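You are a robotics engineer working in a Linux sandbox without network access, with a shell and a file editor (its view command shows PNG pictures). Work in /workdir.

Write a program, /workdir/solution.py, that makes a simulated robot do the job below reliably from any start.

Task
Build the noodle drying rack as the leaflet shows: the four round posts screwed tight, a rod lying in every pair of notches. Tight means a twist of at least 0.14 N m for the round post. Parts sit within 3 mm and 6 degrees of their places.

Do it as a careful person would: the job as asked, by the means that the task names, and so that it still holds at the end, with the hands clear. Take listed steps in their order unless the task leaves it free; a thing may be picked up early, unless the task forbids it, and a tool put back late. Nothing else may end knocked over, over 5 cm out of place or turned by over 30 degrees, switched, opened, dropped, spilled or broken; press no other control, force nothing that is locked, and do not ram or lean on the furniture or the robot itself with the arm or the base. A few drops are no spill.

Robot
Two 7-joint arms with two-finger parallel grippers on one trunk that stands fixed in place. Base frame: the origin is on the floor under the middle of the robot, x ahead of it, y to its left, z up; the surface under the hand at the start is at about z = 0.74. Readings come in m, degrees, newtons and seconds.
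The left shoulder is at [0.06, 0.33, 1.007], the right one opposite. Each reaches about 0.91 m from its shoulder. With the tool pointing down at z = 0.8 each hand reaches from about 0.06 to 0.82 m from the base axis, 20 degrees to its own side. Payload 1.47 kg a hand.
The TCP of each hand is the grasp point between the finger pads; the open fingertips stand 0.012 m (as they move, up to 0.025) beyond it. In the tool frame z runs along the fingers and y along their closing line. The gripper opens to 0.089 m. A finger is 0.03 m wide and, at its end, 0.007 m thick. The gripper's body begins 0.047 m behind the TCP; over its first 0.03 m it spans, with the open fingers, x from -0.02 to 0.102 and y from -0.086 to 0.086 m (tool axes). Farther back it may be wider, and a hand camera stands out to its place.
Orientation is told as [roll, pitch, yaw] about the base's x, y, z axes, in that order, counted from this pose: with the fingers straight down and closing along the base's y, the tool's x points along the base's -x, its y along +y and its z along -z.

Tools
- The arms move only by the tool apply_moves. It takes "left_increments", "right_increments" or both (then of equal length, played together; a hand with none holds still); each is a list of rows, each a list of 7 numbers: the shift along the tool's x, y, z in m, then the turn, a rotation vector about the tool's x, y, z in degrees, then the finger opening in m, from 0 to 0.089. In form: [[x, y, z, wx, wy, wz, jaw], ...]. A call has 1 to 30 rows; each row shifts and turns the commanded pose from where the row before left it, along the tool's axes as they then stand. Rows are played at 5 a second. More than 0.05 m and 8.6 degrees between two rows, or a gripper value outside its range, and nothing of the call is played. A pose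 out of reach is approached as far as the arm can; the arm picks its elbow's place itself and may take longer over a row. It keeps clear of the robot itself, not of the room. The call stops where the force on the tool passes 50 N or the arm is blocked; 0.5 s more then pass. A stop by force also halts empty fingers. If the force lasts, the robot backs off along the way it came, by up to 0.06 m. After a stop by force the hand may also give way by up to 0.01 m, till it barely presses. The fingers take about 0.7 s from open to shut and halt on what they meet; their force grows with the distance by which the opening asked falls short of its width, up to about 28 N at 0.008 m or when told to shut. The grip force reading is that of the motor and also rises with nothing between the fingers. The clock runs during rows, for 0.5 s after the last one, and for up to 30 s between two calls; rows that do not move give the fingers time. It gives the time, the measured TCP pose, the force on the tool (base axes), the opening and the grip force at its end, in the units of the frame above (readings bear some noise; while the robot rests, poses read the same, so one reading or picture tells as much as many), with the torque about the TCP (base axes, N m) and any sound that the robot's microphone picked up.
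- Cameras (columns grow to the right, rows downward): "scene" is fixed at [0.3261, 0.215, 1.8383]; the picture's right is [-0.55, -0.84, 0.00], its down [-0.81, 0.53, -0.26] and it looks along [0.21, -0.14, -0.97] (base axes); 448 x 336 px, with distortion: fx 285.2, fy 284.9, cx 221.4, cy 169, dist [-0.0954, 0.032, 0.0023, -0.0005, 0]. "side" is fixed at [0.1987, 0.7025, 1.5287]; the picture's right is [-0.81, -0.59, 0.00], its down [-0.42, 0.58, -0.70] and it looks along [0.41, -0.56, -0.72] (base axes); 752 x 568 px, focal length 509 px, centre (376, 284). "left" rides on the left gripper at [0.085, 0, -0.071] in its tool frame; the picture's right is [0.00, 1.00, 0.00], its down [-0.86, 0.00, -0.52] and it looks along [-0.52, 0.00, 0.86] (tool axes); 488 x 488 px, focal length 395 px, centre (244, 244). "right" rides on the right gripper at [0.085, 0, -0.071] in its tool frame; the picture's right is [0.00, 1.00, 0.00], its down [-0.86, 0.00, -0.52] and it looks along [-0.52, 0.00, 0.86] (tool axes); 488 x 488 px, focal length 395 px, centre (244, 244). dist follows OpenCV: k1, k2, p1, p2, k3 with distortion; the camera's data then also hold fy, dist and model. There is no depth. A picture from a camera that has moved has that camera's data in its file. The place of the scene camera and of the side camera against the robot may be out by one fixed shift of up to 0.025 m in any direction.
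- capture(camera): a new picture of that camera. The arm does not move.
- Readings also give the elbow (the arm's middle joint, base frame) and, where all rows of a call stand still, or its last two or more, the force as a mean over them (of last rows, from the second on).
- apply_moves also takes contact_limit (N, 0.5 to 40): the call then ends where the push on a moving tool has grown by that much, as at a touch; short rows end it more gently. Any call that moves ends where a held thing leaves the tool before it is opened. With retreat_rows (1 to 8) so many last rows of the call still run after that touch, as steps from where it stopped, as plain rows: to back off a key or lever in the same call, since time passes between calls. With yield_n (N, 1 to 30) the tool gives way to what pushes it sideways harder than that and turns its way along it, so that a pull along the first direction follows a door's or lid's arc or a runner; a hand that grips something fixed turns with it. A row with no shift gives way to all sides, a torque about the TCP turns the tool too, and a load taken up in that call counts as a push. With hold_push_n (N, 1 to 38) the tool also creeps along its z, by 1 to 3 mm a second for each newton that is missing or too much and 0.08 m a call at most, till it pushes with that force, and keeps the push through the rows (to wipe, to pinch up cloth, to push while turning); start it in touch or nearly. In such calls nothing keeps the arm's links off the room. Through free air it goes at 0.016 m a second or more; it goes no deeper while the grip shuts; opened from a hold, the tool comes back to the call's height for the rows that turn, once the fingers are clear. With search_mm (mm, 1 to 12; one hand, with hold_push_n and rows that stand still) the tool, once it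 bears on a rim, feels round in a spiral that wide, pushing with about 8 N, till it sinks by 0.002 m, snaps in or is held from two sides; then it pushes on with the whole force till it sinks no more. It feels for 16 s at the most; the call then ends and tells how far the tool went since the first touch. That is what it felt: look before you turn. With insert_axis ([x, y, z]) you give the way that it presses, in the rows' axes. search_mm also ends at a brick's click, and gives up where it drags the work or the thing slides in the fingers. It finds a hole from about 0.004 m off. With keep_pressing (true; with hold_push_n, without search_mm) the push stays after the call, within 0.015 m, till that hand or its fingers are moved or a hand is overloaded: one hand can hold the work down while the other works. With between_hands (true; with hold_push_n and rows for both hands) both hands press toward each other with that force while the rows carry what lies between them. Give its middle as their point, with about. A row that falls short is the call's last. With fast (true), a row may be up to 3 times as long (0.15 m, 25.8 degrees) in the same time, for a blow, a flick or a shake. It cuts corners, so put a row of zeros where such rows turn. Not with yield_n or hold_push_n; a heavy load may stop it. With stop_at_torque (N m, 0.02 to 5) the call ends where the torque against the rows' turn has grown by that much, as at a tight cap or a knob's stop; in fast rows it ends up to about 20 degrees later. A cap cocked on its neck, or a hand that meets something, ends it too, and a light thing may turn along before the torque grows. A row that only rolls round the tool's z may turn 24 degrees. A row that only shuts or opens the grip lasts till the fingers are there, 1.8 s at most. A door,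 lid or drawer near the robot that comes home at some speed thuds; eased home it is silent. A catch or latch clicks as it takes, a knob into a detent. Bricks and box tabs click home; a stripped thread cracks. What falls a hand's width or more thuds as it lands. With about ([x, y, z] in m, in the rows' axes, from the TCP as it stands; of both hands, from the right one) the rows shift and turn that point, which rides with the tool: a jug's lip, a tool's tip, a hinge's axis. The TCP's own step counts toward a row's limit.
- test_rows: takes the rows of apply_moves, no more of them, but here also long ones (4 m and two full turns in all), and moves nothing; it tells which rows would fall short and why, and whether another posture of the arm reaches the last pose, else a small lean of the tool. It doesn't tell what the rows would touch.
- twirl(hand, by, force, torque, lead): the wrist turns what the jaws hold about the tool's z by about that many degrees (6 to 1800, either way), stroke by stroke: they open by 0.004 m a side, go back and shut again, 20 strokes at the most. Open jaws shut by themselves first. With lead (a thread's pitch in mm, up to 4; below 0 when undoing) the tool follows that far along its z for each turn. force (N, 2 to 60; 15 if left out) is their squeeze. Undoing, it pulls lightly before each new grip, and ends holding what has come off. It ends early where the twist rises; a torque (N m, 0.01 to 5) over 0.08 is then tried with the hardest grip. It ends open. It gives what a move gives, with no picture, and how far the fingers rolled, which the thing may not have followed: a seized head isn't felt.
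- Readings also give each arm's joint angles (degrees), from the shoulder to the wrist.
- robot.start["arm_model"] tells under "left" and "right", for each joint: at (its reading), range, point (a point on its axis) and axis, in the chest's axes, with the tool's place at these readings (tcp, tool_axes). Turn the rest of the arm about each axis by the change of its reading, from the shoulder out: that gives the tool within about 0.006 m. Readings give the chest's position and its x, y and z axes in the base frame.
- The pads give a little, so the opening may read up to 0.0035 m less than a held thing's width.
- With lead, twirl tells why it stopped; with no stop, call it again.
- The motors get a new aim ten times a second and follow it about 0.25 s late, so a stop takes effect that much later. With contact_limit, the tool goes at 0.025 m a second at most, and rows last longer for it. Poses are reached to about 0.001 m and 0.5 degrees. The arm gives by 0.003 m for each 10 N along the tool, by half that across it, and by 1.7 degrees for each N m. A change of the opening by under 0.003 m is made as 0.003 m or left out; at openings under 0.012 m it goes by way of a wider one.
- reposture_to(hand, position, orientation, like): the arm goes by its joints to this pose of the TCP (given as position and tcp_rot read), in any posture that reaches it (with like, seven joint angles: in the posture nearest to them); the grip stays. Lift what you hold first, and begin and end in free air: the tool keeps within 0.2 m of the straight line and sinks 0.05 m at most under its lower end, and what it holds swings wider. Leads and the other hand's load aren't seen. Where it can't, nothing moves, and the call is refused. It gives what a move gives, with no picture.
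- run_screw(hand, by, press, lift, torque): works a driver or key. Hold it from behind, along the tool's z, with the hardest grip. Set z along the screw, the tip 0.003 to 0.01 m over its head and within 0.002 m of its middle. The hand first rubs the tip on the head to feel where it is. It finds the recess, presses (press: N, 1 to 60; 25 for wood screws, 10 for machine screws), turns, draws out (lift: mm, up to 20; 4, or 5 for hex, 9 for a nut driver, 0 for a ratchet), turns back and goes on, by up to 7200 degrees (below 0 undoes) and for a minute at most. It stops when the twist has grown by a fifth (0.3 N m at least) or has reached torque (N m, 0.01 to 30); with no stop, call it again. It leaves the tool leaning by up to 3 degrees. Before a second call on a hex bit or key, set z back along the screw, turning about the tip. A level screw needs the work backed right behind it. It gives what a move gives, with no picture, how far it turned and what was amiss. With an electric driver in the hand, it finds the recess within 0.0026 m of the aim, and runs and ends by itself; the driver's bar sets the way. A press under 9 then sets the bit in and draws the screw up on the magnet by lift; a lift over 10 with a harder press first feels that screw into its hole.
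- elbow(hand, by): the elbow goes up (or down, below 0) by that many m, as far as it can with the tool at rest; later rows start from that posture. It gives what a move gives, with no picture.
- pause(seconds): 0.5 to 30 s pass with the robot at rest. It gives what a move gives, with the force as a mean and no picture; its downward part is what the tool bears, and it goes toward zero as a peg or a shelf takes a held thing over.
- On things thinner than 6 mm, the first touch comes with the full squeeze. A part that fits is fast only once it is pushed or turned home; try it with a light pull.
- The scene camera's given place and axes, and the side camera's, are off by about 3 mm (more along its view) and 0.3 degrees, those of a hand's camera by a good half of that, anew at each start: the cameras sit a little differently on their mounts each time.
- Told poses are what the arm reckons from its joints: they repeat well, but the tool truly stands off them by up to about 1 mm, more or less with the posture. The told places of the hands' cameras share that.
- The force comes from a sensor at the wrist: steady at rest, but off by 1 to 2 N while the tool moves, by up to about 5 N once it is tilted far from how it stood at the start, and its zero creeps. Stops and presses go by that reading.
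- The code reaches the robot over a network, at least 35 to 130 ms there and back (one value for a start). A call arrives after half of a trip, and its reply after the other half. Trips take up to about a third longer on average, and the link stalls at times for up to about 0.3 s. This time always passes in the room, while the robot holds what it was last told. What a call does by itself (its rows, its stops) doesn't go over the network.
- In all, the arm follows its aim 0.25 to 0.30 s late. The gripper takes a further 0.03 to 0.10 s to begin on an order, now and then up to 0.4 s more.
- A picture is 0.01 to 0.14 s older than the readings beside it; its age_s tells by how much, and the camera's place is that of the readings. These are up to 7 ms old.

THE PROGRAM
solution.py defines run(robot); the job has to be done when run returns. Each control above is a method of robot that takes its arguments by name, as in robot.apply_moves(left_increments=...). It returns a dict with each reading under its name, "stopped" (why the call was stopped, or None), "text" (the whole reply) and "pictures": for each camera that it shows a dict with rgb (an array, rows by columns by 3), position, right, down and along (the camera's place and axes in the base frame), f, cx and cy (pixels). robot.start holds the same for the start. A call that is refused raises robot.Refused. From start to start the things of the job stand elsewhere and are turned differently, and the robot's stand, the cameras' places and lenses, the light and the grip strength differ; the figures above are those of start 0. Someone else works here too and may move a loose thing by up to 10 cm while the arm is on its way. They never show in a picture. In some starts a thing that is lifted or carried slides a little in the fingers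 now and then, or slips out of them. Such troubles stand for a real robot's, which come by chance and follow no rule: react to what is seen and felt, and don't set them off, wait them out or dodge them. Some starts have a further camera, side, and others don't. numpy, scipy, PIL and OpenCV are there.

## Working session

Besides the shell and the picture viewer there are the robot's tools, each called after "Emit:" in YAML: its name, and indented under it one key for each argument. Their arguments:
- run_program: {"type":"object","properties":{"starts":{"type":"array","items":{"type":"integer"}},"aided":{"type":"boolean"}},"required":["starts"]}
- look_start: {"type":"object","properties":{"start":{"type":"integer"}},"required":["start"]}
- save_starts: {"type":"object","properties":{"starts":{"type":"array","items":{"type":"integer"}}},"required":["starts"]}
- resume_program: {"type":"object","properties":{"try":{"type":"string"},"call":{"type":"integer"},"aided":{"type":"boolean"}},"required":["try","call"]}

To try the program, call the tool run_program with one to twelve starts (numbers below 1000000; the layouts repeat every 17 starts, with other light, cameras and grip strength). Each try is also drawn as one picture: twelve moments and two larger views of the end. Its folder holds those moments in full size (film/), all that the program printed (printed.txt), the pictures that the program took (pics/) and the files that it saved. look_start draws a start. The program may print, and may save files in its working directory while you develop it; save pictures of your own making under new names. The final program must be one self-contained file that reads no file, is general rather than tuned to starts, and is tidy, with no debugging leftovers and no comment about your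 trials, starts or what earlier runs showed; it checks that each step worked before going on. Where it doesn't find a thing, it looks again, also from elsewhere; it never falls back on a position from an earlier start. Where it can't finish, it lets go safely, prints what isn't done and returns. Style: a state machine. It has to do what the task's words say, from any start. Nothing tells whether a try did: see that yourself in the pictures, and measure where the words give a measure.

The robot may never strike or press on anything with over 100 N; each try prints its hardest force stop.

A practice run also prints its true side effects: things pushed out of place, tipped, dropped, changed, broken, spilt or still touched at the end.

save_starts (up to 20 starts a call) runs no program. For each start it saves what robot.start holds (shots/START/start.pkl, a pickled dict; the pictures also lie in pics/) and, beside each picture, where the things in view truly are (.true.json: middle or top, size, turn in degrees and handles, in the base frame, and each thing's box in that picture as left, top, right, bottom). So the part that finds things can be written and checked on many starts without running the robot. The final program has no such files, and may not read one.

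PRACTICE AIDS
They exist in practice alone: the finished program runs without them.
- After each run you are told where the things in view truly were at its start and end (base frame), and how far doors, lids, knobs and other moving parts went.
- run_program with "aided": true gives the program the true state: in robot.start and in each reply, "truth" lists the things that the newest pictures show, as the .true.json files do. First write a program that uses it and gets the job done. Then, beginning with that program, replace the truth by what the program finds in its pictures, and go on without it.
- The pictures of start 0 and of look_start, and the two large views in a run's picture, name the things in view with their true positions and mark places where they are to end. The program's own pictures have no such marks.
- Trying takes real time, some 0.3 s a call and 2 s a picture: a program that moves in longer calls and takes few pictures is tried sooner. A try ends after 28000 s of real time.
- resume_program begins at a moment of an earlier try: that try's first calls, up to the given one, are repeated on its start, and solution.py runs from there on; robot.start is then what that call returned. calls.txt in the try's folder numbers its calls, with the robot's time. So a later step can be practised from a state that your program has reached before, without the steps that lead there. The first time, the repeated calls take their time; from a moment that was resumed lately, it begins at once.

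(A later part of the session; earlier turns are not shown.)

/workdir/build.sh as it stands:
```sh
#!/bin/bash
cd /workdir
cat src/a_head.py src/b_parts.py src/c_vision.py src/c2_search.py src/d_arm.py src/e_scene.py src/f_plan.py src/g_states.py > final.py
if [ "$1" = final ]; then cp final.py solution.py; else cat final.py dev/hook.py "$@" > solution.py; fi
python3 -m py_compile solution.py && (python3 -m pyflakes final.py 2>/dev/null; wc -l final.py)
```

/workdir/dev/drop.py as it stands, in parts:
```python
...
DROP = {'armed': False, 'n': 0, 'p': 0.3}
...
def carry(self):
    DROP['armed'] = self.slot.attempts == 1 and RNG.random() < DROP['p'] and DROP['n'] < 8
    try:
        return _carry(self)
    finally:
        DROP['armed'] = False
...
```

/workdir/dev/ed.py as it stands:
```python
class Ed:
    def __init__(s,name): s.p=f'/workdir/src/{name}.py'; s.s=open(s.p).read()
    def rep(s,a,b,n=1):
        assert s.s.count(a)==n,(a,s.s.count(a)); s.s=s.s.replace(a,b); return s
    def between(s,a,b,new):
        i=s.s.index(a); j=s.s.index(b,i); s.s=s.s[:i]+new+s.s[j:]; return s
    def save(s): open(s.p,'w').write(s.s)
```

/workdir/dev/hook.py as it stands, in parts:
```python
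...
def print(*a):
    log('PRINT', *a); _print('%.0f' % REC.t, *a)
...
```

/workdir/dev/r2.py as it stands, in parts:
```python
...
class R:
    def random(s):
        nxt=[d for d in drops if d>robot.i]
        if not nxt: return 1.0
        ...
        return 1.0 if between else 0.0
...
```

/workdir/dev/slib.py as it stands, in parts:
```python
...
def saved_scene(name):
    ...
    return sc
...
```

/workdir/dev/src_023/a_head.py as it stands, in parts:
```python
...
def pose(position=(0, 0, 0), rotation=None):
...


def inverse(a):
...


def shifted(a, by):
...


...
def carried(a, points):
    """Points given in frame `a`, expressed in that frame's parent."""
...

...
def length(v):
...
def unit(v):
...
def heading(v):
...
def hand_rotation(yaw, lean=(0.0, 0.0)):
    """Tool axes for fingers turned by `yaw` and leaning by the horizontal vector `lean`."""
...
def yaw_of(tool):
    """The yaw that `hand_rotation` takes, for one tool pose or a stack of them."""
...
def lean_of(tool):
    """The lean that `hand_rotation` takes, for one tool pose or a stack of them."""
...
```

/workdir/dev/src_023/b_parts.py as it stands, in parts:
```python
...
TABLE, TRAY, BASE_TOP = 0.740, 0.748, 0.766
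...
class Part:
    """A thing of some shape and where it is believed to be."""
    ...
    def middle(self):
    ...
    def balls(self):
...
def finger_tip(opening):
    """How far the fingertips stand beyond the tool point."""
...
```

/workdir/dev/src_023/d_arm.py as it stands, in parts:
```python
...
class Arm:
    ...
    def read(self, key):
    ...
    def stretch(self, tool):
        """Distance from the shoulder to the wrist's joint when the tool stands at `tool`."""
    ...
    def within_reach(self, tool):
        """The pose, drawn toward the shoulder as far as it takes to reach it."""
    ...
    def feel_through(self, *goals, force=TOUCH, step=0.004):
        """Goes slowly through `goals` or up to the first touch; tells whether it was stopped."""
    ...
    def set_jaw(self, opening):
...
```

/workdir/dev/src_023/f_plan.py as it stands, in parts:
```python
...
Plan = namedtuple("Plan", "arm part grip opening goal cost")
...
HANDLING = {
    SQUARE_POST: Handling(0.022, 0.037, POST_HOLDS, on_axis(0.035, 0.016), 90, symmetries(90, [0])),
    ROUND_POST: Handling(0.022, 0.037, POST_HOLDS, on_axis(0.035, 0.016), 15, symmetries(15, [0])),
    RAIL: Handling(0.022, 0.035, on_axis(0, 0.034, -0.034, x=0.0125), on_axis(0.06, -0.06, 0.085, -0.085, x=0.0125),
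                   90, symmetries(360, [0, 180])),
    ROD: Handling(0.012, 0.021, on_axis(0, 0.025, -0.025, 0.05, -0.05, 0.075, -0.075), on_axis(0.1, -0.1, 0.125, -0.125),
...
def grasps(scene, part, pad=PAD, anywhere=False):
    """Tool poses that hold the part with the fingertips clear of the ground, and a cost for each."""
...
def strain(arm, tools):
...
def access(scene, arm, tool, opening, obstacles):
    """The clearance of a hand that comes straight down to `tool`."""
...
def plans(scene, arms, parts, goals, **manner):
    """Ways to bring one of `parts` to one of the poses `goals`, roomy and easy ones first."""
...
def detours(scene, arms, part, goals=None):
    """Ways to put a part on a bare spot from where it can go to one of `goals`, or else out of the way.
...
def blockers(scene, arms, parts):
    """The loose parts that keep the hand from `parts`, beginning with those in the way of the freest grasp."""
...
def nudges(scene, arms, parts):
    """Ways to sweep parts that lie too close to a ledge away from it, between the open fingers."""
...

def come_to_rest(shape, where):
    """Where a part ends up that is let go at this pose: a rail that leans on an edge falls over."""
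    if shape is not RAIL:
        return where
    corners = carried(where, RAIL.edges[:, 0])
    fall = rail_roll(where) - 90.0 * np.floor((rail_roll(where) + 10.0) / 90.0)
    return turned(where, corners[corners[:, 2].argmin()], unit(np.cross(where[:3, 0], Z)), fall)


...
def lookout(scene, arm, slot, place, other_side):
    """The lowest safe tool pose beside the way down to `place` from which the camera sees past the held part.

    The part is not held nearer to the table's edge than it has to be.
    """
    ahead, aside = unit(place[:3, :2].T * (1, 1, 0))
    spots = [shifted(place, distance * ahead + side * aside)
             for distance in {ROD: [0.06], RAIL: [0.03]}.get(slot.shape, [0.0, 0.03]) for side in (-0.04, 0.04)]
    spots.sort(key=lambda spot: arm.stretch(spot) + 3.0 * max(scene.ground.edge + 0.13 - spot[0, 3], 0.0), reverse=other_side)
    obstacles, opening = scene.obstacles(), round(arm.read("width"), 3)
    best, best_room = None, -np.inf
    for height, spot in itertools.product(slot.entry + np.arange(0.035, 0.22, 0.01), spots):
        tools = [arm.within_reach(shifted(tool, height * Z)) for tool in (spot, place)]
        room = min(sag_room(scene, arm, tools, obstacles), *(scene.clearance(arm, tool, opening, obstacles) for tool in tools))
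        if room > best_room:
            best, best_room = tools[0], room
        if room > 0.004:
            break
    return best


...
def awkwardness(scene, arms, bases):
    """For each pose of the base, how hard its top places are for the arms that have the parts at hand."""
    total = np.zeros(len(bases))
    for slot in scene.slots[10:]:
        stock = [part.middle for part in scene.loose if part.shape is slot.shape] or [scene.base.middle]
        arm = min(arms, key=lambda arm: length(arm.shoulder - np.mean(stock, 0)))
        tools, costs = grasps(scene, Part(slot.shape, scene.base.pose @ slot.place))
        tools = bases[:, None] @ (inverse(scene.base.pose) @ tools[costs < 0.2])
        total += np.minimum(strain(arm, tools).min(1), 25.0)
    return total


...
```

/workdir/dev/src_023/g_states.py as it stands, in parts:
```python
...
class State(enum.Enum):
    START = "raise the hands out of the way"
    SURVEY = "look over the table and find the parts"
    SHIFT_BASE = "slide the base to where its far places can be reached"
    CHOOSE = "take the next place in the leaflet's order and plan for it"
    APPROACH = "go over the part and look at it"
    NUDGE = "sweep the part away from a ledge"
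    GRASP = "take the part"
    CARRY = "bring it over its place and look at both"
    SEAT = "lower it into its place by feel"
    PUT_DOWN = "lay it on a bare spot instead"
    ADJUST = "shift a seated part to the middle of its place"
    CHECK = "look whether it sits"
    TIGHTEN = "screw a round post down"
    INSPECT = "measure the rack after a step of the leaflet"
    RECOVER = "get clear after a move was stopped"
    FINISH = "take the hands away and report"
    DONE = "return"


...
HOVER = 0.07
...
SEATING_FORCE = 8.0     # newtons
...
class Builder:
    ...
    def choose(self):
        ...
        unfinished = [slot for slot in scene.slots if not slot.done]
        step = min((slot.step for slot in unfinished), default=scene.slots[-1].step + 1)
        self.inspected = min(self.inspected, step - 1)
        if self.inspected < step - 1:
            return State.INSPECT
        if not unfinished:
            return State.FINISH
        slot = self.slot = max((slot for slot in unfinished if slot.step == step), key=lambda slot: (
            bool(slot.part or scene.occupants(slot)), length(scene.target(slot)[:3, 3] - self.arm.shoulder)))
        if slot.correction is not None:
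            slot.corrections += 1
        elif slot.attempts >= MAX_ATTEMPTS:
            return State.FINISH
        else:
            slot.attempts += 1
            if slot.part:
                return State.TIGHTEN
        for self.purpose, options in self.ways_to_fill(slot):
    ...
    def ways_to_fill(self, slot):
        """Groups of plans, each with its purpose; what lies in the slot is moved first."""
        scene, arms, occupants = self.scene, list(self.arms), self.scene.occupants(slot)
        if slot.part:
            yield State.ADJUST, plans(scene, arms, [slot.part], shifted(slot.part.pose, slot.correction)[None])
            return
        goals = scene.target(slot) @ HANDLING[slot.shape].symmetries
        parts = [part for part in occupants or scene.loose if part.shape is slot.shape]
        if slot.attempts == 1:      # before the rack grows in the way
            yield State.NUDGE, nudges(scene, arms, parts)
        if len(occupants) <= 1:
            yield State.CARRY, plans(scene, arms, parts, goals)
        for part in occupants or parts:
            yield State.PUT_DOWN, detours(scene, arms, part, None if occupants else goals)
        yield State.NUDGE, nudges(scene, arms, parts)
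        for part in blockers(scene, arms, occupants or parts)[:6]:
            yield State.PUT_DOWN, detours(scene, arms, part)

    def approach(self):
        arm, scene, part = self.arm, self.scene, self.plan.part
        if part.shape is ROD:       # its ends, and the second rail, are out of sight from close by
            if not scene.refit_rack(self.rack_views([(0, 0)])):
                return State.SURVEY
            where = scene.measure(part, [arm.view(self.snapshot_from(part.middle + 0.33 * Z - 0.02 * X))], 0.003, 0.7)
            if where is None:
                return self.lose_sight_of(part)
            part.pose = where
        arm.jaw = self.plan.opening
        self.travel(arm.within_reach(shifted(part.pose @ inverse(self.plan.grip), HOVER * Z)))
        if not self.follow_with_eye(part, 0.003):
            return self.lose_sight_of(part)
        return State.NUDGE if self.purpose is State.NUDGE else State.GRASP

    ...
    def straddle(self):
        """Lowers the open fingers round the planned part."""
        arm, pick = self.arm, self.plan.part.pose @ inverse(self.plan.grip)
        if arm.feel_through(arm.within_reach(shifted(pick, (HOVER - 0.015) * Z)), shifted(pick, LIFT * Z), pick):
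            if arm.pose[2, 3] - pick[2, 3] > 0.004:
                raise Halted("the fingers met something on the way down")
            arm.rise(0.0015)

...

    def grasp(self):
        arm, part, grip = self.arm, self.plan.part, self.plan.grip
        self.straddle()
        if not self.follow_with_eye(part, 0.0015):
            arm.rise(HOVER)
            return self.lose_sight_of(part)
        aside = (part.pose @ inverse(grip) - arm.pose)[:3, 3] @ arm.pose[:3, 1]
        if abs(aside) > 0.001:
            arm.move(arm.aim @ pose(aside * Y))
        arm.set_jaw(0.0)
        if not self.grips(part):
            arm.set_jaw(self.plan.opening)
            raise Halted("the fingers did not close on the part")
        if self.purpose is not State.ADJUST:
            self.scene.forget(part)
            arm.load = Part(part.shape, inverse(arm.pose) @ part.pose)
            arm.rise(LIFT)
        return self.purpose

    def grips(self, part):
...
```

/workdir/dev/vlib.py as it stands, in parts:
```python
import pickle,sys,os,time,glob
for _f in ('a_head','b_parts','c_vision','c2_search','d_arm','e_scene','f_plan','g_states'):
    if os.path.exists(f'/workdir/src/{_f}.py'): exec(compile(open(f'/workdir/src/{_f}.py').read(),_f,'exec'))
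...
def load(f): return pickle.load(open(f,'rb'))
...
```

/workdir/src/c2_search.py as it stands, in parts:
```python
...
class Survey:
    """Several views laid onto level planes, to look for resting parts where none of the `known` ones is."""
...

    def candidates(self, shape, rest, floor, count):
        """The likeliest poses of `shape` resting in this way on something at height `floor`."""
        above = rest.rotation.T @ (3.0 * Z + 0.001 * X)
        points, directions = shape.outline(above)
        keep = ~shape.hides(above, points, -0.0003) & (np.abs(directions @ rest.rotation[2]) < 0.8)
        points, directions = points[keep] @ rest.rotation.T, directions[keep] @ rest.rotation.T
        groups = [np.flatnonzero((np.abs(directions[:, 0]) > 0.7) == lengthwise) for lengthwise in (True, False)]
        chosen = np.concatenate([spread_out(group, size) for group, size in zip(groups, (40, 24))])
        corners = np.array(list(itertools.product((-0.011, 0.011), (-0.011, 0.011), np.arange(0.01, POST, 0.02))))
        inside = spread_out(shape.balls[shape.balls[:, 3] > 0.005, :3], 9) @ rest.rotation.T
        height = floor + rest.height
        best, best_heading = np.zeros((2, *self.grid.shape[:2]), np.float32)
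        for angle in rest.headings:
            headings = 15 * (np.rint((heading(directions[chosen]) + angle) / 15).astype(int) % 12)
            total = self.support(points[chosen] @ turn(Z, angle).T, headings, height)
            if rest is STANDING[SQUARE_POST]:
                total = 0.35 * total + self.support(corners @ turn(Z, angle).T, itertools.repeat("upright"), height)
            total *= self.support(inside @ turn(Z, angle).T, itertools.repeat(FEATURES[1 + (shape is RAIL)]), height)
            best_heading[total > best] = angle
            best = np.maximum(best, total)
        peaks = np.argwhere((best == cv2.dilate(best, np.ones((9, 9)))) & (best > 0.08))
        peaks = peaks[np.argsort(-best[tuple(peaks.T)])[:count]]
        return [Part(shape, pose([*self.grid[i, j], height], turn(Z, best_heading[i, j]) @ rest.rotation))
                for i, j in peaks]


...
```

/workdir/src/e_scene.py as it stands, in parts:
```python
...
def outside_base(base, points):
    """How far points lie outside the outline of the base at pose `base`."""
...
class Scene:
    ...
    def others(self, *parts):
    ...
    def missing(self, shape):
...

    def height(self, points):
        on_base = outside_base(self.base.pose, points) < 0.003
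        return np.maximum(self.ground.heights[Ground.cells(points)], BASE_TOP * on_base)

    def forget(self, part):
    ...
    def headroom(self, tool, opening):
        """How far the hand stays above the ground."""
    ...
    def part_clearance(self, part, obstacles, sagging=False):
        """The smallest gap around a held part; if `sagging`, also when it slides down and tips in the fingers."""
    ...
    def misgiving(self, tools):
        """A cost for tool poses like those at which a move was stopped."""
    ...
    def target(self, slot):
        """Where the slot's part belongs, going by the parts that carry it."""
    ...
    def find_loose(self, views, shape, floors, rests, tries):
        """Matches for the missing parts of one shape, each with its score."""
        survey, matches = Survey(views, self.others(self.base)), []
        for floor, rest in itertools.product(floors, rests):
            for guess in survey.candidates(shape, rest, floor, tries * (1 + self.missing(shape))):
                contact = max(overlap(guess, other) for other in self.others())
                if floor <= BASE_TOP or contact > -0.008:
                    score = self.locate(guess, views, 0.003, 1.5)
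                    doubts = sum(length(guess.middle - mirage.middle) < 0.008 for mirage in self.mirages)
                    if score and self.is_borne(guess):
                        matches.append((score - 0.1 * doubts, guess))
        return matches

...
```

```bash
cd /workdir; python3 - <<'E'
exec(open('dev/ed.py').read())
c=Ed('c2_search')
c.rep('''    def candidates(self, shape, rest, floor, count):
        """The likeliest poses of `shape` resting in this way on something at height `floor`."""
''','''    def candidates(self, shape, rest, floor, count, area=True):
        """The likeliest poses of `shape` resting in this way on something at height `floor`, in the cells of `area`."""
''')
c.rep("& (best > 0.08))","& (best > 0.08) & area)")
c.save()
e=Ed('e_scene')
e.rep("""        survey, matches = Survey(views, self.others(self.base)), []
""","""        survey, matches = Survey(views, self.others(self.base)), []
        area = self.ground is None or self.ground.heights < TRAY + 0.005
""")
e.rep("tries * (1 + self.missing(shape))):","tries * (1 + self.missing(shape)), area):")
e.rep("""    def height(self, points):""","""    def supplier(self, arms, shape):
        \"\"\"The arm that has the loose parts of this shape at hand.\"\"\"
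        stock = [part.middle for part in self.loose if part.shape is shape] or [self.base.middle]
        return min(arms, key=lambda arm: length(arm.shoulder - np.mean(stock, 0)))

    def height(self, points):""")
e.save()
f=Ed('f_plan')
f.rep("""        stock = [part.middle for part in scene.loose if part.shape is slot.shape] or [scene.base.middle]
        arm = min(arms, key=lambda arm: length(arm.shoulder - np.mean(stock, 0)))
""","")
f.rep("total += np.minimum(strain(arm, tools).min(1), 25.0)","total += np.minimum(strain(scene.supplier(arms, slot.shape), tools).min(1), 25.0)")
f.rep('''def come_to_rest(''','''def can_grip(scene, arms, part):
    tools, obstacles = grasps(scene, part, anywhere=True)[0], scene.obstacles(part)
    return any(access(scene, arm, tool, HANDLING[part.shape].opening, obstacles) > 0.003
               for arm in arms for tool in tools[np.isfinite(strain(arm, tools))])


def shoving_tools(scene, part, way):
    """Tool poses with the closed fingertips behind the lying part, low enough to push it the whole `way`."""
    ahead, aside = unit(way), unit(np.cross(Z, way))
    points = carried(part.pose, part.shape.edges[:, 0])
    behind = part.middle + (np.min((points - part.middle) @ ahead) - 0.008) * ahead
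    for spin, sideways, forward, offset in itertools.product(range(0, 360, 90), (0, 12, -12, 24, -24, 34, -34),
                                                             (0, 15, 30), (0.0, 0.004, -0.004, 0.008, -0.008)):
        rotation = hand_rotation(heading(ahead) + spin, sideways * aside + forward * ahead)
        tips = behind + offset * aside - np.abs(ahead @ rotation[:, :2]) @ (0.015, 0.007) * ahead
        tool = pose(tips - finger_tip(0.0) * rotation[:, 2], rotation)
        rise = 0.002 - min(scene.headroom(shifted(tool, share * way), 0.0) for share in np.linspace(0.0, 1.0, 5))
        if rise < 0.004:
            yield shifted(tool, rise * Z), 100.0 * (abs(offset) + max(rise, 0.0))


def shoves(scene, arms, parts):
    """Ways to push parts that lie where they cannot be gripped along their length, to where they can."""
    for part in parts:
        if abs(part.pose[2, 2]) > 0.2 or can_grip(scene, arms, part):
            continue
        obstacles, axis, open_ways = scene.obstacles(part), unit(part.pose[:3, 2] * (1, 1, 0)), {-1, 1}
        for distance, sign in itertools.product(np.arange(0.03, 0.3, 0.02), (-1, 1)):
            way = sign * distance * axis
            moved = Part(part.shape, shifted(part.pose, way))
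            if moved.middle[0] < scene.ground.edge + 0.05 or scene.part_clearance(moved, obstacles) < -0.005:
                open_ways.discard(sign)
            if sign not in open_ways or not can_grip(scene, arms, moved):
                continue
            open_ways.discard(sign)
            options = [(cost + strain(arm, np.array([tool, shifted(tool, way)])).max() + scene.misgiving(tool), arm, tool)
                       for tool, cost in shoving_tools(scene, part, way) for arm in arms]
            for cost, arm, tool in sorted(options, key=lambda option: option[0]):
                if np.isfinite(cost) and all(access(scene, arm, shifted(tool, share * way), 0.0, obstacles) > 0.003
                                             for share in np.linspace(0.0, 1.0, 9)):
                    yield Plan(arm, part, inverse(tool) @ part.pose, 0.0, moved.pose, cost)


def come_to_rest(''')
f.between("    spots.sort(key=lambda spot: arm.stretch","        tools = [arm.within_reach(shifted(tool, height",'''    risks = np.array([arm.stretch(spot) / 10 + max(scene.ground.edge + 0.13 - spot[0, 3], 0.0) for spot in spots])
    options = itertools.product(slot.entry + np.arange(0.035, 0.22, 0.01), zip(-risks if other_side else risks, spots))
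    obstacles, opening = scene.obstacles(), round(arm.read("width"), 3)
    best, best_room = None, -np.inf
    for height, (_, spot) in sorted(options, key=lambda option: option[0] + option[1][0]):
''')
f.save()
g=Ed('g_states')
g.rep('''    GRASP = "take the part"
''','''    SHOVE = "push the part out of a narrow place"
    GRASP = "take the part"
''')
g.rep("""length(scene.target(slot)[:3, 3] - self.arm.shoulder)))""","""
            length(scene.target(slot)[:3, 3] - scene.supplier(self.arms, slot.shape).shoulder)))""")
g.rep("scene.occupants(slot)), \n","scene.occupants(slot)),\n")
g.between('        """Groups of plans, each','    def approach(','''        """Groups of plans, each with its purpose; what lies in the slot or by the base is moved first."""
        scene, arms, occupants = self.scene, list(self.arms), self.scene.occupants(slot)
        if slot.part:
            yield State.ADJUST, plans(scene, arms, [slot.part], shifted(slot.part.pose, slot.correction)[None])
            return
        goals = scene.target(slot) @ HANDLING[slot.shape].symmetries
        stock = [part for part in scene.loose if part.shape is slot.shape]
        strays = [part for part in stock if outside_base(scene.base.pose, part.balls()[:, :3]).min() < 0.02]
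        if slot.attempts == 1:      # before the rack grows in the way
            yield State.NUDGE, nudges(scene, arms, stock)
        for parts in [occupants] if occupants else [strays, stock] if 0 < len(strays) < len(stock) else [stock]:
            if len(occupants) <= 1:
                yield State.CARRY, plans(scene, arms, [part for part in parts if part in stock], goals)
            for part in parts:
                yield State.PUT_DOWN, detours(scene, arms, part, None if occupants else goals)
            yield State.NUDGE, nudges(scene, arms, parts)
            for part in blockers(scene, arms, parts)[:6]:
                yield State.PUT_DOWN, detours(scene, arms, part)
            yield State.SHOVE, shoves(scene, arms, parts)

''')
g.rep("return State.NUDGE if self.purpose is State.NUDGE else State.GRASP","return self.purpose if self.purpose in (State.NUDGE, State.SHOVE) else State.GRASP")
g.rep('''"""Lowers the open fingers round the planned part."""''','''"""Lowers the fingers to their planned place at the part."""''')
g.rep('''    def grasp(self):''','''    def shove(self):
        arm, plan = self.arm, self.plan
        self.straddle()
        arm.feel_through(plan.goal @ inverse(plan.grip), force=SEATING_FORCE)
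        arm.rise(HOVER)
        self.scene.forget(plan.part)
        return State.SURVEY

    def grasp(self):''')
g.rep('''        if not self.grips(part):
            arm.set_jaw(self.plan.opening)
''','''        if not self.grips(part):
            self.scene.mirages.append(part)
            arm.set_jaw(self.plan.opening)
''')
g.save()
E
cat > dev/u6.py <<'E'
exec(open('/workdir/dev/slib.py').read())
sc=saved_scene('gutter'); sc.ground.__dict__=load('dev/ground_023_start10.pkl'); p=sc.loose[-1]
t=time.time(); print(can_grip(sc,arms,p),time.time()-t)
for pl in itertools.islice(shoves(sc,arms,[p]),6):
    tool=p.pose@inverse(pl.grip); print(pl.arm.name,'%.1f'%pl.cost,tool[:3,3],lean_of(tool),yaw_of(tool),(pl.goal-p.pose)[:3,3],time.time()-t)
print(time.time()-t)
E
python3 dev/u6.py
```

```text
False 0.014004230499267578
right 0.9 [ 0.6415 -0.1268  0.7802] [-1.4794 11.9085] -172.9184833368681 [-0.0496 -0.0062  0.    ] 0.22840666770935059
right 1.0 [ 0.642  -0.1307  0.7679] [-1.4794 11.9085] -172.9184833368681 [-0.0496 -0.0062  0.    ] 0.24067378044128418
right 1.4 [ 0.6425 -0.1347  0.7679] [-1.4794 11.9085] -172.9184833368681 [-0.0496 -0.0062  0.    ] 0.252124547958374
right 2.3 [ 0.6346 -0.1357  0.7776] [-1.4794 11.9085] -82.91848333686809 [-0.0496 -0.0062  0.    ] 0.2744615077972412
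right 2.6 [ 0.6346 -0.1357  0.7776] [-1.4794 11.9085] 97.08151666313191 [-0.0496 -0.0062  0.    ] 0.2936267852783203
right 3.2 [ 0.6411 -0.1348  0.7785] [-16.365   10.0592] -82.91856336779807 [-0.0496 -0.0062  0.    ] 0.30991101264953613
0.3101837635040283
```

```bash
cd /workdir; python3 - <<'E'
exec(open('dev/ed.py').read())
f=Ed('f_plan')
f.rep("100.0 * (abs(offset) + max(rise, 0.0))","100.0 * (abs(offset) + rise)")
f.save()
s=open('dev/drop.py').read()
s=s.replace("RNG.random() < DROP['p'] and DROP['n'] < 8","RNG.random() < {2: 0.15, 3: 0.3, 4: 0.3, 5: 0.4, 6: 0.6, 7: 0.6}[self.slot.step] and DROP['n'] < 10")
open('dev/drop.py','w').write(s)
E
python3 dev/u6.py | head -3; cat dev/p2.py | head -60; time python3 dev/p2.py 0 5 9 15 2>&1 | tail -30
```

```text
False 0.01740741729736328
right 0.1 [ 0.642  -0.1307  0.7679] [-1.4794 11.9085] -172.9184833368681 [-0.0496 -0.0062  0.    ] 0.24522757530212402
right 0.5 [ 0.6425 -0.1347  0.7679] [-1.4794 11.9085] -172.9184833368681 [-0.0496 -0.0062  0.    ] 0.25650763511657715
exec(open('/workdir/dev/p1.py').read())
for s in [int(a) for a in sys.argv[1:]]:
    sc=scene_of(s); sc.ground.heights=cv2.dilate(sc.ground.heights,np.ones((3,3)))
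    for k in range(3):
        pu=next(pushes(sc,arms),None)
        if not pu: break
        sc.base.pose=pu.base
    out=f'{s} '
    for sl in sc.slots:
        parts=[p for p in sc.loose if p.shape is sl.shape]
        goals=sc.target(sl)@HANDLING[sl.shape].symmetries
        t=time.time()
        nu=next(nudges(sc,arms,parts),None)
        if nu:
            print(' nudge',nu.arm.name,np.round(nu.part.middle,3),np.round((nu.goal-nu.part.pose)[:3,3],3),lean_of(nu.part.pose@inverse(nu.grip)),nu.grip[:3,3],time.time()-t); nu.part.pose=nu.goal
        pl=next(plans(sc,arms,parts,goals),None)
        if pl is None:
            print(' NONE',sl,[np.round(p.middle,3) for p in parts])
            for p in parts:
                t=time.time(); d=next(detours(sc,arms,p,goals),None); print('  detour',d and (d.arm.name,np.round(d.goal[:3,3],3)),time.time()-t)
            sl.part=Part(sl.shape,sc.target(sl)); continue
        out+=' %d:%s%.0f/%.0f'%(sl.step,pl.arm.name[0],length(lean_of(pl.part.pose@inverse(pl.grip))),length(lean_of(pl.goal@inverse(pl.grip))))
        if sl.shape is ROD: out+='(%.2f)'%pl.part.middle[1]
        sc.loose.remove(pl.part); pl.part.pose=pl.goal; sl.part=pl.part
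    print(out)
Traceback (most recent call last):
  File "/workdir/dev/p2.py", line 3, in <module>
    sc=scene_of(s); sc.ground.heights=cv2.dilate(sc.ground.heights,np.ones((3,3)))
  File "<string>", line 5, in scene_of
KeyError: 0
real	0m0.444s
user	0m0.556s
sys	0m0.072s
```

```bash
cd /workdir; time python3 dev/p2.py 1 5 9 15 2>&1 | tail -30; ./build.sh dev/drop.py
```

```text
 NONE step 6, rail at [0.125, 0.0, 0.206] on the base [array([ 0.564, -0.541,  0.751])]
  detour ('right', array([ 0.696, -0.616,  0.746])) 0.326993465423584
1  2:r22/22 2:r15/15 2:r15/15 2:r15/16 3:r15/15 3:r0/0 4:l0/0(0.15) 4:l0/0(0.18) 4:l0/0(0.22) 4:l0/0(0.25) 5:r30/30 5:r8/8 5:r8/8 5:r8/8 6:r22/22 7:l0/0(0.28) 7:l8/8(0.31) 7:l8/8(0.34) 7:l8/17(0.38)
 NONE step 6, rail at [0.125, 0.0, 0.206] on the base [array([ 0.569, -0.543,  0.752])]
  detour ('right', array([ 0.624, -0.616,  0.746])) 0.359576940536499
5  2:r0/0 2:r0/0 2:r8/8 2:r0/1 3:r0/0 3:r0/0 4:l0/15(0.15) 4:l0/0(0.18) 4:l0/0(0.21) 4:l0/0(0.24) 5:r0/0 5:r0/0 5:r15/15 5:r0/0 6:r2/0 7:l0/15(0.28) 7:l0/15(0.31) 7:l0/0(0.34) 7:l0/0(0.41)
9  2:r15/15 2:r15/15 2:r15/15 2:r30/30 3:r0/0 3:r8/8 4:l8/7(0.20) 4:l0/0(0.23) 4:l0/0(0.26) 4:l0/0(0.29) 5:r8/8 5:r8/8 5:r8/8 5:r30/30 6:r0/0 6:r16/18 7:l8/17(0.33) 7:l8/8(0.36) 7:l8/8(0.39) 7:l8/8(0.42)
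 nudge left [0.614 0.168 0.75 ] [-0.    -0.012  0.   ] [-0. -0.] [-0.075  -0.      0.0289] 0.6015782356262207
15  2:r8/7 2:r8/8 2:r8/8 2:r8/7 3:r1/0 3:r0/0 4:l0/0(0.23) 4:l0/0(0.16) 4:l0/0(0.26) 4:l0/0(0.29) 5:r1/1 5:r0/0 5:r15/15 5:r0/0 6:r1/0 6:r2/1 7:l0/0(0.33) 7:l0/0(0.36) 7:l0/0(0.39) 7:l0/0(0.42)
2135 final.py
real	0m39.934s
user	0m38.811s
sys	0m0.128s
```

Emit:
run_program:
  starts: [3,8,12]
  aided: true

```text
start 3: the program ran to its end; ended at 1919 s after 997 calls; force stops 0; side effects: none; picture: runs/024_start3/film.png
truly, at the start (base frame, m): noodle rack base middle [0.578, -0.02, 0.753], turned -91.0 degrees; square post middle [0.693, -0.24, 0.817], turned -90.0 degrees; square post middle [0.693, -0.3, 0.817], turned -90.0 degrees; square post middle [0.693, -0.36, 0.817], turned -90.0 degrees; square post middle [0.693, -0.42, 0.817], turned -90.0 degrees; notched rail middle [0.514, -0.211, 0.76], turned -93.0 degrees; notched rail middle [0.479, -0.307, 0.76], turned 85.0 degrees; notched rail middle [0.498, -0.36, 0.76], turned -90.0 degrees; notched rail middle [0.498, -0.42, 0.76], turned -90.0 degrees; drying rod middle [0.558, 0.423, 0.762], turned -1.0 degrees; drying rod middle [0.557, 0.391, 0.762], turned -1.0 degrees; drying rod middle [0.557, 0.359, 0.762], turned -1.0 degrees; drying rod middle [0.556, 0.327, 0.762], turned -1.0 degrees; drying rod middle [0.556, 0.295, 0.762], turned -1.0 degrees; drying rod middle [0.555, 0.263, 0.762], turned -1.0 degrees; drying rod middle [0.555, 0.231, 0.762], turned -1.0 degrees
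truly, at the end (base frame, m): noodle rack base middle [0.578, -0.02, 0.753], turned -91.0 degrees; square post middle [0.665, 0.103, 0.82], turned -94.0 degrees; square post middle [0.661, -0.147, 0.82], turned -94.0 degrees; square post middle [0.495, 0.106, 0.82], turned -4.0 degrees; square post middle [0.491, -0.144, 0.82], turned -91.0 degrees; notched rail middle [0.514, -0.209, 0.76], turned -93.0 degrees; notched rail middle [0.581, 0.104, 0.873], turned 89.0 degrees; notched rail middle [0.577, -0.146, 0.873], turned -91.0 degrees; notched rail middle [0.498, -0.42, 0.76], turned -90.0 degrees; drying rod middle [0.558, 0.423, 0.762], turned -1.0 degrees; drying rod middle [0.557, 0.391, 0.762], turned -1.0 degrees; drying rod middle [0.529, -0.02, 0.883], turned -91.0 degrees; drying rod middle [0.556, 0.327, 0.762], turned -1.0 degrees; drying rod middle [0.556, 0.296, 0.762], turned -1.0 degrees; drying rod middle [0.563, -0.02, 0.883], turned -91.0 degrees; drying rod middle [0.596, -0.02, 0.883], turned -91.0 degrees
276 DROP rail at [0.5632 0.0272 0.981 ] edge 0.346
276 stopped while trying to bring it over its place and look at both: dropped on purpose
278 a rail slipped out of the fingers
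386 DROP rail at [ 0.5337 -0.2054  0.9816] edge 0.346
386 stopped while trying to bring it over its place and look at both: dropped on purpose
388 a rail slipped out of the fingers
606 DROP rod at [0.5327 0.0156 1.0141] edge 0.346
607 stopped while trying to bring it over its place and look at both: dropped on purpose
608 a rod slipped out of the fingers
799 DROP round post at [0.6372 0.1107 1.0162] edge 0.346
800 stopped while trying to bring it over its place and look at both: dropped on purpose
801 a round post slipped out of the fingers
1087 DROP round post at [ 0.6453 -0.2046  1.0177] edge 0.346
1088 stopped while trying to bring it over its place and look at both: dropped on purpose
1089 a round post slipped out of the fingers
1561 step 5, round post at [-0.125, 0.085, 0.111] on the base: no way to get a part there
1685 step 5, round post at [-0.125, 0.085, 0.111] on the base: no way to get a part there
1742 step 5, round post at [-0.125, 0.085, 0.111] on the base: no way to get a part there
1816 step 5, round post at [-0.125, 0.085, 0.111] on the base: no way to get a part there
1919 not done: step 5, round post at [-0.125, 0.085, 0.111] on the base is missing
not done: step 6, rail at [-0.125, 0.0, 0.206] on the base is missing
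not done: step 6, rail at [0.125, 0.0, 0.206] on the base is missing
not done: step 7, rod at [0.0, -0.051, 0.228] on the base is missing
not done: step 7, rod at [0.0, -0.017, 0.228] on the base is missing
not done: step 7, rod at [0.0, 0.017, 0.228] on the base is missing
not done: step 7, rod at [0.0, 0.051, 0.228] on the base is missing
sim 1919s real 1352s cpu 267s calls 997 surveys 10 halts 5 shifts 0 twists [0.24, 0.22, 0.28]

start 8: the program ran to its end; ended at 2053 s after 1018 calls; force stops 0; side effects: none; picture: runs/024_start8/film.png
truly, at the start (base frame, m): noodle rack base middle [0.66, 0.092, 0.753], turned -80.0 degrees; square post middle [0.743, -0.14, 0.817], turned -90.0 degrees; square post middle [0.743, -0.2, 0.817], turned -90.0 degrees; square post middle [0.743, -0.26, 0.817], turned -90.0 degrees; square post middle [0.743, -0.32, 0.817], turned -90.0 degrees; notched rail middle [0.548, -0.14, 0.76], turned -90.0 degrees; notched rail middle [0.548, -0.2, 0.76], turned -90.0 degrees; notched rail middle [0.548, -0.26, 0.76], turned -90.0 degrees; notched rail middle [0.548, -0.32, 0.76], turned -90.0 degrees; drying rod middle [0.592, 0.525, 0.762], turned 1.0 degrees; drying rod middle [0.592, 0.493, 0.762], turned 1.0 degrees; drying rod middle [0.593, 0.461, 0.762], turned 1.0 degrees; drying rod middle [0.593, 0.429, 0.762], turned 1.0 degrees; drying rod middle [0.593, 0.397, 0.762], turned 1.0 degrees; drying rod middle [0.594, 0.365, 0.762], turned 1.0 degrees; drying rod middle [0.594, 0.333, 0.762], turned 1.0 degrees
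truly, at the end (base frame, m): noodle rack base middle [0.557, 0.082, 0.753], turned -80.0 degrees; square post middle [0.496, -0.056, 0.82], turned -83.0 degrees; square post middle [0.619, 0.22, 0.82], turned -83.0 degrees; square post middle [0.663, -0.026, 0.82], turned -83.0 degrees; square post middle [0.452, 0.19, 0.82], turned -83.0 degrees; notched rail middle [0.537, 0.204, 0.873], turned -79.0 degrees; notched rail middle [0.58, -0.041, 0.873], turned -79.0 degrees; notched rail middle [0.536, 0.205, 0.984], turned -80.0 degrees; notched rail middle [0.58, -0.041, 0.984], turned -80.0 degrees; drying rod middle [0.508, 0.071, 0.994], turned -80.0 degrees; drying rod middle [0.541, 0.078, 0.994], turned -80.0 degrees; drying rod middle [0.575, 0.085, 0.994], turned -80.0 degrees; drying rod middle [0.608, 0.091, 0.994], turned -80.0 degrees; drying rod middle [0.508, 0.074, 0.883], turned -80.0 degrees; drying rod middle [0.542, 0.078, 0.883], turned -80.0 degrees; drying rod middle [0.609, 0.09, 0.883], turned -80.0 degrees
180 DROP square post at [0.6625 0.056  0.9061] edge 0.396
180 stopped while trying to bring it over its place and look at both: dropped on purpose
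182 a square post slipped out of the fingers
564 DROP rod at [0.5801 0.0258 0.9905] edge 0.396
565 stopped while trying to bring it over its place and look at both: dropped on purpose
566 a rod slipped out of the fingers
990 DROP round post at [ 0.6852 -0.1608  1.0168] edge 0.396
991 stopped while trying to bring it over its place and look at both: dropped on purpose
992 a round post slipped out of the fingers
1638 DROP rail at [ 0.6159 -0.0747  1.0867] edge 0.396
1640 stopped while trying to bring it over its place and look at both: dropped on purpose
1641 a rail slipped out of the fingers
1832 DROP rod at [0.5443 0.018  1.1282] edge 0.396
1833 stopped while trying to bring it over its place and look at both: dropped on purpose
1834 a rod slipped out of the fingers
2053 the rack is built
sim 2053s real 1489s cpu 270s calls 1018 surveys 6 halts 5 shifts 1 twists [0.21, 0.21, 0.22, 0.2]

start 12: the program ran to its end; ended at 2823 s after 1503 calls; force stops 0; side effects: none; picture: runs/024_start12/film.png
truly, at the start (base frame, m): noodle rack base middle [0.63, -0.016, 0.753], turned -96.0 degrees; square post middle [0.743, -0.24, 0.817], turned -90.0 degrees; square post middle [0.743, -0.3, 0.817], turned -90.0 degrees; square post middle [0.743, -0.36, 0.817], turned -90.0 degrees; square post middle [0.743, -0.42, 0.817], turned -90.0 degrees; notched rail middle [0.548, -0.24, 0.76], turned -90.0 degrees; notched rail middle [0.548, -0.3, 0.76], turned -90.0 degrees; notched rail middle [0.548, -0.36, 0.76], turned -90.0 degrees; notched rail middle [0.548, -0.42, 0.76], turned -90.0 degrees; drying rod middle [0.621, 0.425, 0.762], turned -1.0 degrees; drying rod middle [0.621, 0.393, 0.762], turned -1.0 degrees; drying rod middle [0.621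, 0.361, 0.762], turned -1.0 degrees; drying rod middle [0.62, 0.329, 0.762], turned -1.0 degrees; drying rod middle [0.62, 0.297, 0.762], turned -1.0 degrees; drying rod middle [0.619, 0.265, 0.762], turned -1.0 degrees; drying rod middle [0.619, 0.233, 0.762], turned -1.0 degrees
truly, at the end (base frame, m): noodle rack base middle [0.516, -0.023, 0.753], turned -90.0 degrees; square post middle [0.601, 0.102, 0.82], turned -93.0 degrees; square post middle [0.601, -0.148, 0.821], turned -93.0 degrees; square post middle [0.431, 0.102, 0.82], turned -3.0 degrees; square post middle [0.432, -0.148, 0.821], turned -93.0 degrees; notched rail middle [0.517, 0.101, 0.873], turned -90.0 degrees; notched rail middle [0.517, -0.149, 0.873], turned -90.0 degrees; notched rail middle [0.517, 0.101, 0.984], turned -90.0 degrees; notched rail middle [0.517, -0.148, 0.984], turned -90.0 degrees; drying rod middle [0.467, -0.024, 0.994], turned -90.0 degrees; drying rod middle [0.501, -0.023, 0.994], turned -90.0 degrees; drying rod middle [0.535, -0.023, 0.994], turned -90.0 degrees; drying rod middle [0.567, -0.023, 0.994], turned -90.0 degrees; drying rod middle [0.467, -0.025, 0.883], turned -90.0 degrees; drying rod middle [0.501, -0.024, 0.883], turned -90.0 degrees; drying rod middle [0.535, -0.024, 0.883], turned -90.0 degrees
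193 DROP square post at [ 0.5986 -0.1882  0.9058] edge 0.396
194 stopped while trying to bring it over its place and look at both: dropped on purpose
195 a square post slipped out of the fingers
337 DROP square post at [ 0.5316 -0.2489  1.0066] edge 0.396
338 stopped while trying to bring it over its place and look at both: dropped on purpose
339 a square post slipped out of the fingers
575 DROP rail at [0.5461 0.0424 0.9802] edge 0.396
576 stopped while trying to bring it over its place and look at both: dropped on purpose
577 a rail slipped out of the fingers
740 DROP rod at [0.5896 0.1047 1.0163] edge 0.396
741 stopped while trying to bring it over its place and look at both: dropped on purpose
742 a rod slipped out of the fingers
1001 DROP round post at [0.6231 0.0675 1.0158] edge 0.396
1002 stopped while trying to bring it over its place and look at both: dropped on purpose
1003 a round post slipped out of the fingers
1596 step 5, round post at [-0.125, 0.085, 0.111] on the base: no way to get a part there
1768 step 5, round post at [-0.125, 0.085, 0.111] on the base: no way to get a part there
2129 DROP rail at [ 0.5141 -0.34    1.0877] edge 0.396
2130 stopped while trying to bring it over its place and look at both: dropped on purpose
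2131 a rail slipped out of the fingers
2250 DROP rail at [ 0.5461 -0.2464  1.0881] edge 0.396
2251 stopped while trying to bring it over its place and look at both: dropped on purpose
2252 a rail slipped out of the fingers
2384 DROP rod at [0.5474 0.0562 1.1274] edge 0.396
2385 stopped while trying to bring it over its place and look at both: dropped on purpose
2386 a rod slipped out of the fingers
2558 DROP rod at [0.6103 0.3353 1.112 ] edge 0.396
2560 stopped while trying to bring it over its place and look at both: dropped on purpose
2560 a rod slipped out of the fingers
2699 DROP rod at [0.5606 0.1622 1.137 ] edge 0.396
2700 stopped while trying to bring it over its place and look at both: dropped on purpose
2701 a rod slipped out of the fingers
2823 the rack is built
sim 2823s real 1887s cpu 302s calls 1503 surveys 13 halts 10 shifts 1 twists [0.24, 0.21, 0.21, 0.23]
```

```bash
cd /workdir; for r in 024_start3 024_start12 024_start8; do echo $r; grep -h "PRINT\|found\|  plan .*\(PUT_DOWN\|NUDGE\|SHOVE\|ADJUST\)" runs/$r/log.txt | awk '$1>60' | grep -v "slipped\|on purpose" | cut -c1-175; done
```

```text
024_start3
 133   275.5 PRINT DROP rail at [0.5632 0.0272 0.981 ] edge 0.346
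 174   325.4       found rail [ 0.5676 -0.0473  0.7762] axis [-0.999   0.0443 -0.0045] x [-0.0037  0.0173  0.9998] 0.69
 201   385.5 PRINT DROP rail at [ 0.5337 -0.2054  0.9816] edge 0.346
 241   439.2       found rail [ 0.5146 -0.2099  0.759 ] axis [-0.9983  0.058  -0.0003] x [0.0027 0.0508 0.9987] 0.72
 326   606.4 PRINT DROP rod at [0.5327 0.0156 1.0141] edge 0.346
 367   657.4       found rod [0.5324 0.0589 0.8904] axis [-0.4889  0.8711 -0.0452] x [-0.0218  0.0396  0.999 ] 0.64
 432   799.2 PRINT DROP round post at [0.6372 0.1107 1.0162] edge 0.346
 473   853.7       found round post [0.7812 0.0845 0.7518] axis [ 0.7895 -0.6136  0.0124] x [-0.0097  0.0078  0.9999] 0.62
 572  1087.0 PRINT DROP round post at [ 0.6453 -0.2046  1.0177] edge 0.346
 611  1135.0       found round post [ 0.6425 -0.2761  0.8121] axis [-0.0041  0.0066  1.    ] x [1.     0.     0.0041] 0.84
 614  1151.5     plan right [ 0.6306 -0.0181  0.883 ] cost 1.4 lean [ 0. -0.] [ 0. -0.] grip [0.    0.    0.014] ADJUST
 630  1174.8     plan right [ 0.597  -0.0187  0.883 ] cost 0.9 lean [ 0. -0.] [ 0. -0.] grip [0.    0.    0.014] ADJUST
 654  1206.0     plan right [ 0.5292 -0.0181  0.883 ] cost 0.8 lean [ 0. -0.] [ 0. -0.] grip [0.    0.    0.014] ADJUST
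 811  1560.7 PRINT step 5, round post at [-0.125, 0.085, 0.111] on the base: no way to get a part there
 848  1613.9       found round post [0.7814 0.0842 0.751 ] axis [ 0.7922 -0.6101  0.0084] x [-0.0065  0.0052  1.    ] 0.67
 849  1613.9     plan left [ 0.5624 -0.0161  0.883 ] cost 0.8 lean [ 0. -0.] [ 0. -0.] grip [0.    0.    0.014] ADJUST
 864  1656.1     plan left [ 0.5282 -0.0163  0.883 ] cost 0.7 lean [ 0. -0.] [ 0. -0.] grip [0.    0.    0.014] ADJUST
 886  1685.0 PRINT step 5, round post at [-0.125, 0.085, 0.111] on the base: no way to get a part there
 923  1742.4       found round post [0.7817 0.0831 0.752 ] axis [ 0.7915 -0.6111  0.0077] x [-0.006   0.0049  1.    ] 0.70
 923  1742.4 PRINT step 5, round post at [-0.125, 0.085, 0.111] on the base: no way to get a part there
 958  1815.6       found round post [0.7812 0.0843 0.7513] axis [ 0.7914 -0.6112  0.0113] x [-0.0088  0.0071  0.9999] 0.67
 958  1815.6 PRINT step 5, round post at [-0.125, 0.085, 0.111] on the base: no way to get a part there
 995  1892.5       found round post [0.7814 0.0832 0.7536] axis [ 0.7922 -0.6101  0.0146] x [-0.0114  0.0091  0.9999] 0.71
 997  1919.4 PRINT not done: step 5, round post at [-0.125, 0.085, 0.111] on the base is missing
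024_start12
  93   193.2 PRINT DROP square post at [ 0.5986 -0.1882  0.9058] edge 0.396
 134   246.8       found square post [ 0.6016 -0.1876  0.8135] axis [-0.0076  0.0011  1.    ] x [ 0.0297  0.9996 -0.0009] 0.66
 177   337.1 PRINT DROP square post at [ 0.5316 -0.2489  1.0066] edge 0.396
 217   385.5       found square post [ 0.7031 -0.3258  0.7658] axis [ 0.9724 -0.1571 -0.1723] x [ 0.1715 -0.019   0.985 ] 0.84
 220   421.9     plan right [ 0.69   -0.2997  0.8117] cost 4.2 lean [8.0003 0.092 ] [7.8014 0.1995] grip [-0.0107 -0.      0.0923] PUT_DOWN
 237   452.1     plan right [ 0.69   -0.3599  0.8115] cost 3.5 lean [-0.  0.] [-0.1019  0.0169] grip [0.0001 0.     0.093 ] PUT_DOWN
 254   485.9     plan right [ 0.7031 -0.3258  0.7658] cost 4.5 lean [-0.0764 -0.4778] [0.     9.9228] grip [-0.066   0.      0.0025] PUT_DOWN
 306   574.8 PRINT DROP rail at [0.5461 0.0424 0.9802] edge 0.396
 348   626.2       found rail [ 0.5498 -0.026   0.7766] axis [0.9998 0.0066 0.0186] x [-0.0187  0.0133  0.9997] 0.70
 405   740.1 PRINT DROP rod at [0.5896 0.1047 1.0163] edge 0.396
 446   796.5       found rod [0.6021 0.1345 0.7552] axis [-0.9942  0.1006  0.0385] x [ 0.0383 -0.0045  0.9993] 0.60
 550  1000.6 PRINT DROP round post at [0.6231 0.0675 1.0158] edge 0.396
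 590  1057.2       found round post [0.7026 0.0404 0.7515] axis [ 0.9954 -0.095   0.0145] x [-0.0144  0.0011  0.9999] 0.66
 591  1057.2     plan left [ 0.5347 -0.0221  0.883 ] cost 0.7 lean [0. 0.] [0. 0.] grip [0.    0.    0.014] ADJUST
 818  1595.7 PRINT step 5, round post at [-0.125, 0.085, 0.111] on the base: no way to get a part there
 855  1645.1       found round post [0.7027 0.0401 0.7506] axis [ 0.9952 -0.0972  0.0083] x [-0.0083  0.0007  1.    ] 0.69
 856  1645.1     plan left [ 0.5345 -0.0218  0.883 ] cost 0.7 lean [0. 0.] [0. 0.] grip [0.    0.    0.014] ADJUST
 871  1688.3     plan left [ 0.5003 -0.0189  0.883 ] cost 0.7 lean [0. 0.] [0. 0.] grip [0.    0.    0.014] ADJUST
 886  1710.2     plan left [ 0.4658 -0.0203  0.883 ] cost 0.6 lean [0. 0.] [0. 0.] grip [0.    0.    0.014] ADJUST
 909  1738.5     plan left [ 0.4655 -0.0218  0.883 ] cost 0.6 lean [0. 0.] [0. 0.] grip [0.    0.    0.014] ADJUST
 932  1768.0 PRINT step 5, round post at [-0.125, 0.085, 0.111] on the base: no way to get a part there
 970  1822.8       found round post [0.7028 0.041  0.7524] axis [ 0.9951 -0.0964  0.0211] x [-0.021   0.0018  0.9998] 0.71
 971  1822.8     plan right [0.7028 0.041  0.7524] cost 7.3 lean [ 9.4111 14.1017] [14.9138 -6.8268] grip [-0.0665  0.      0.0145] PUT_DOWN
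 988  1877.3     plan right [ 0.7458 -0.0062  0.7528] cost 10.2 lean [14.9991  0.1385] [30.0334 -0.3699] grip [-0.067   0.      0.0204] PUT_DOWN
1098  2128.9 PRINT DROP rail at [ 0.5141 -0.34    1.0877] edge 0.396
1139  2181.7       found rail [ 0.5417 -0.3619  0.7592] axis [0.9998 0.0175 0.0005] x [-0.0005  0.0052  1.    ] 0.78
1166  2250.1 PRINT DROP rail at [ 0.5461 -0.2464  1.0881] edge 0.396
1206  2294.5       found rail [ 0.5478 -0.3199  0.7595] axis [ 1.     -0.0059 -0.0001] x [0.0001 0.0037 1.    ] 0.76
1250  2383.9 PRINT DROP rod at [0.5474 0.0562 1.1274] edge 0.396
1291  2438.9       found rod [0.7111 0.1198 0.7501] axis [-0.9892  0.1459  0.0114] x [ 0.0112 -0.0017  0.9999] 0.72
1349  2558.5 PRINT DROP rod at [0.6103 0.3353 1.112 ] edge 0.396
1388  2609.8       found rod [0.6209 0.3931 0.7629] axis [-0.9998  0.0214 -0.0012] x [-0.0012  0.      1.    ] 0.80
1428  2698.8 PRINT DROP rod at [0.5606 0.1622 1.137 ] edge 0.396
1469  2748.5       found rod [0.5829 0.2357 0.7609] axis [-0.7487  0.6594  0.0677] x [ 0.0505 -0.045   0.9977] 0.75
1503  2822.7 PRINT the rack is built
024_start8
  81   179.5 PRINT DROP square post at [0.6625 0.056  0.9061] edge 0.396
 121   228.2       found square post [ 0.7951 -0.0057  0.7528] axis [ 1.     -0.0021 -0.0087] x [ 0.0087 -0.0111  0.9999] 0.78
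 174   367.9     plan right [ 0.7951 -0.0057  0.7528] cost 8.7 lean [22.0017  0.5544] [-11.2502  19.4859] grip [-0.049   0.     -0.0013] PUT_DOWN
 274   564.1 PRINT DROP rod at [0.5801 0.0258 0.9905] edge 0.396
 314   614.3       found rod [0.5832 0.0272 0.8514] axis [-0.1768  0.8376 -0.5169] x [-0.1075  0.5056  0.856 ] 0.65
 482   989.8 PRINT DROP round post at [ 0.6852 -0.1608  1.0168] edge 0.396
 522  1039.7       found round post [ 0.6894 -0.2001  0.8117] axis [0.0017 0.0058 1.    ] x [ 1.     -0.     -0.0017] 0.84
 523  1039.7     plan left [0.5065 0.076  0.883 ] cost 0.6 lean [-0. -0.] [-0. -0.] grip [0.    0.    0.014] ADJUST
 789  1638.5 PRINT DROP rail at [ 0.6159 -0.0747  1.0867] edge 0.396
 830  1686.5       found rail [ 0.6049 -0.1256  0.7586] axis [0.9902 0.1395 0.0031] x [-0.01    0.0484  0.9988] 0.70
 899  1831.6 PRINT DROP rod at [0.5443 0.018  1.1282] edge 0.396
 940  1887.0       found rod [0.5512 0.0958 1.0042] axis [-0.3923  0.9198 -0.0095] x [-0.0037  0.0087  1.    ] 0.69
1018  2053.2 PRINT the rack is built
```

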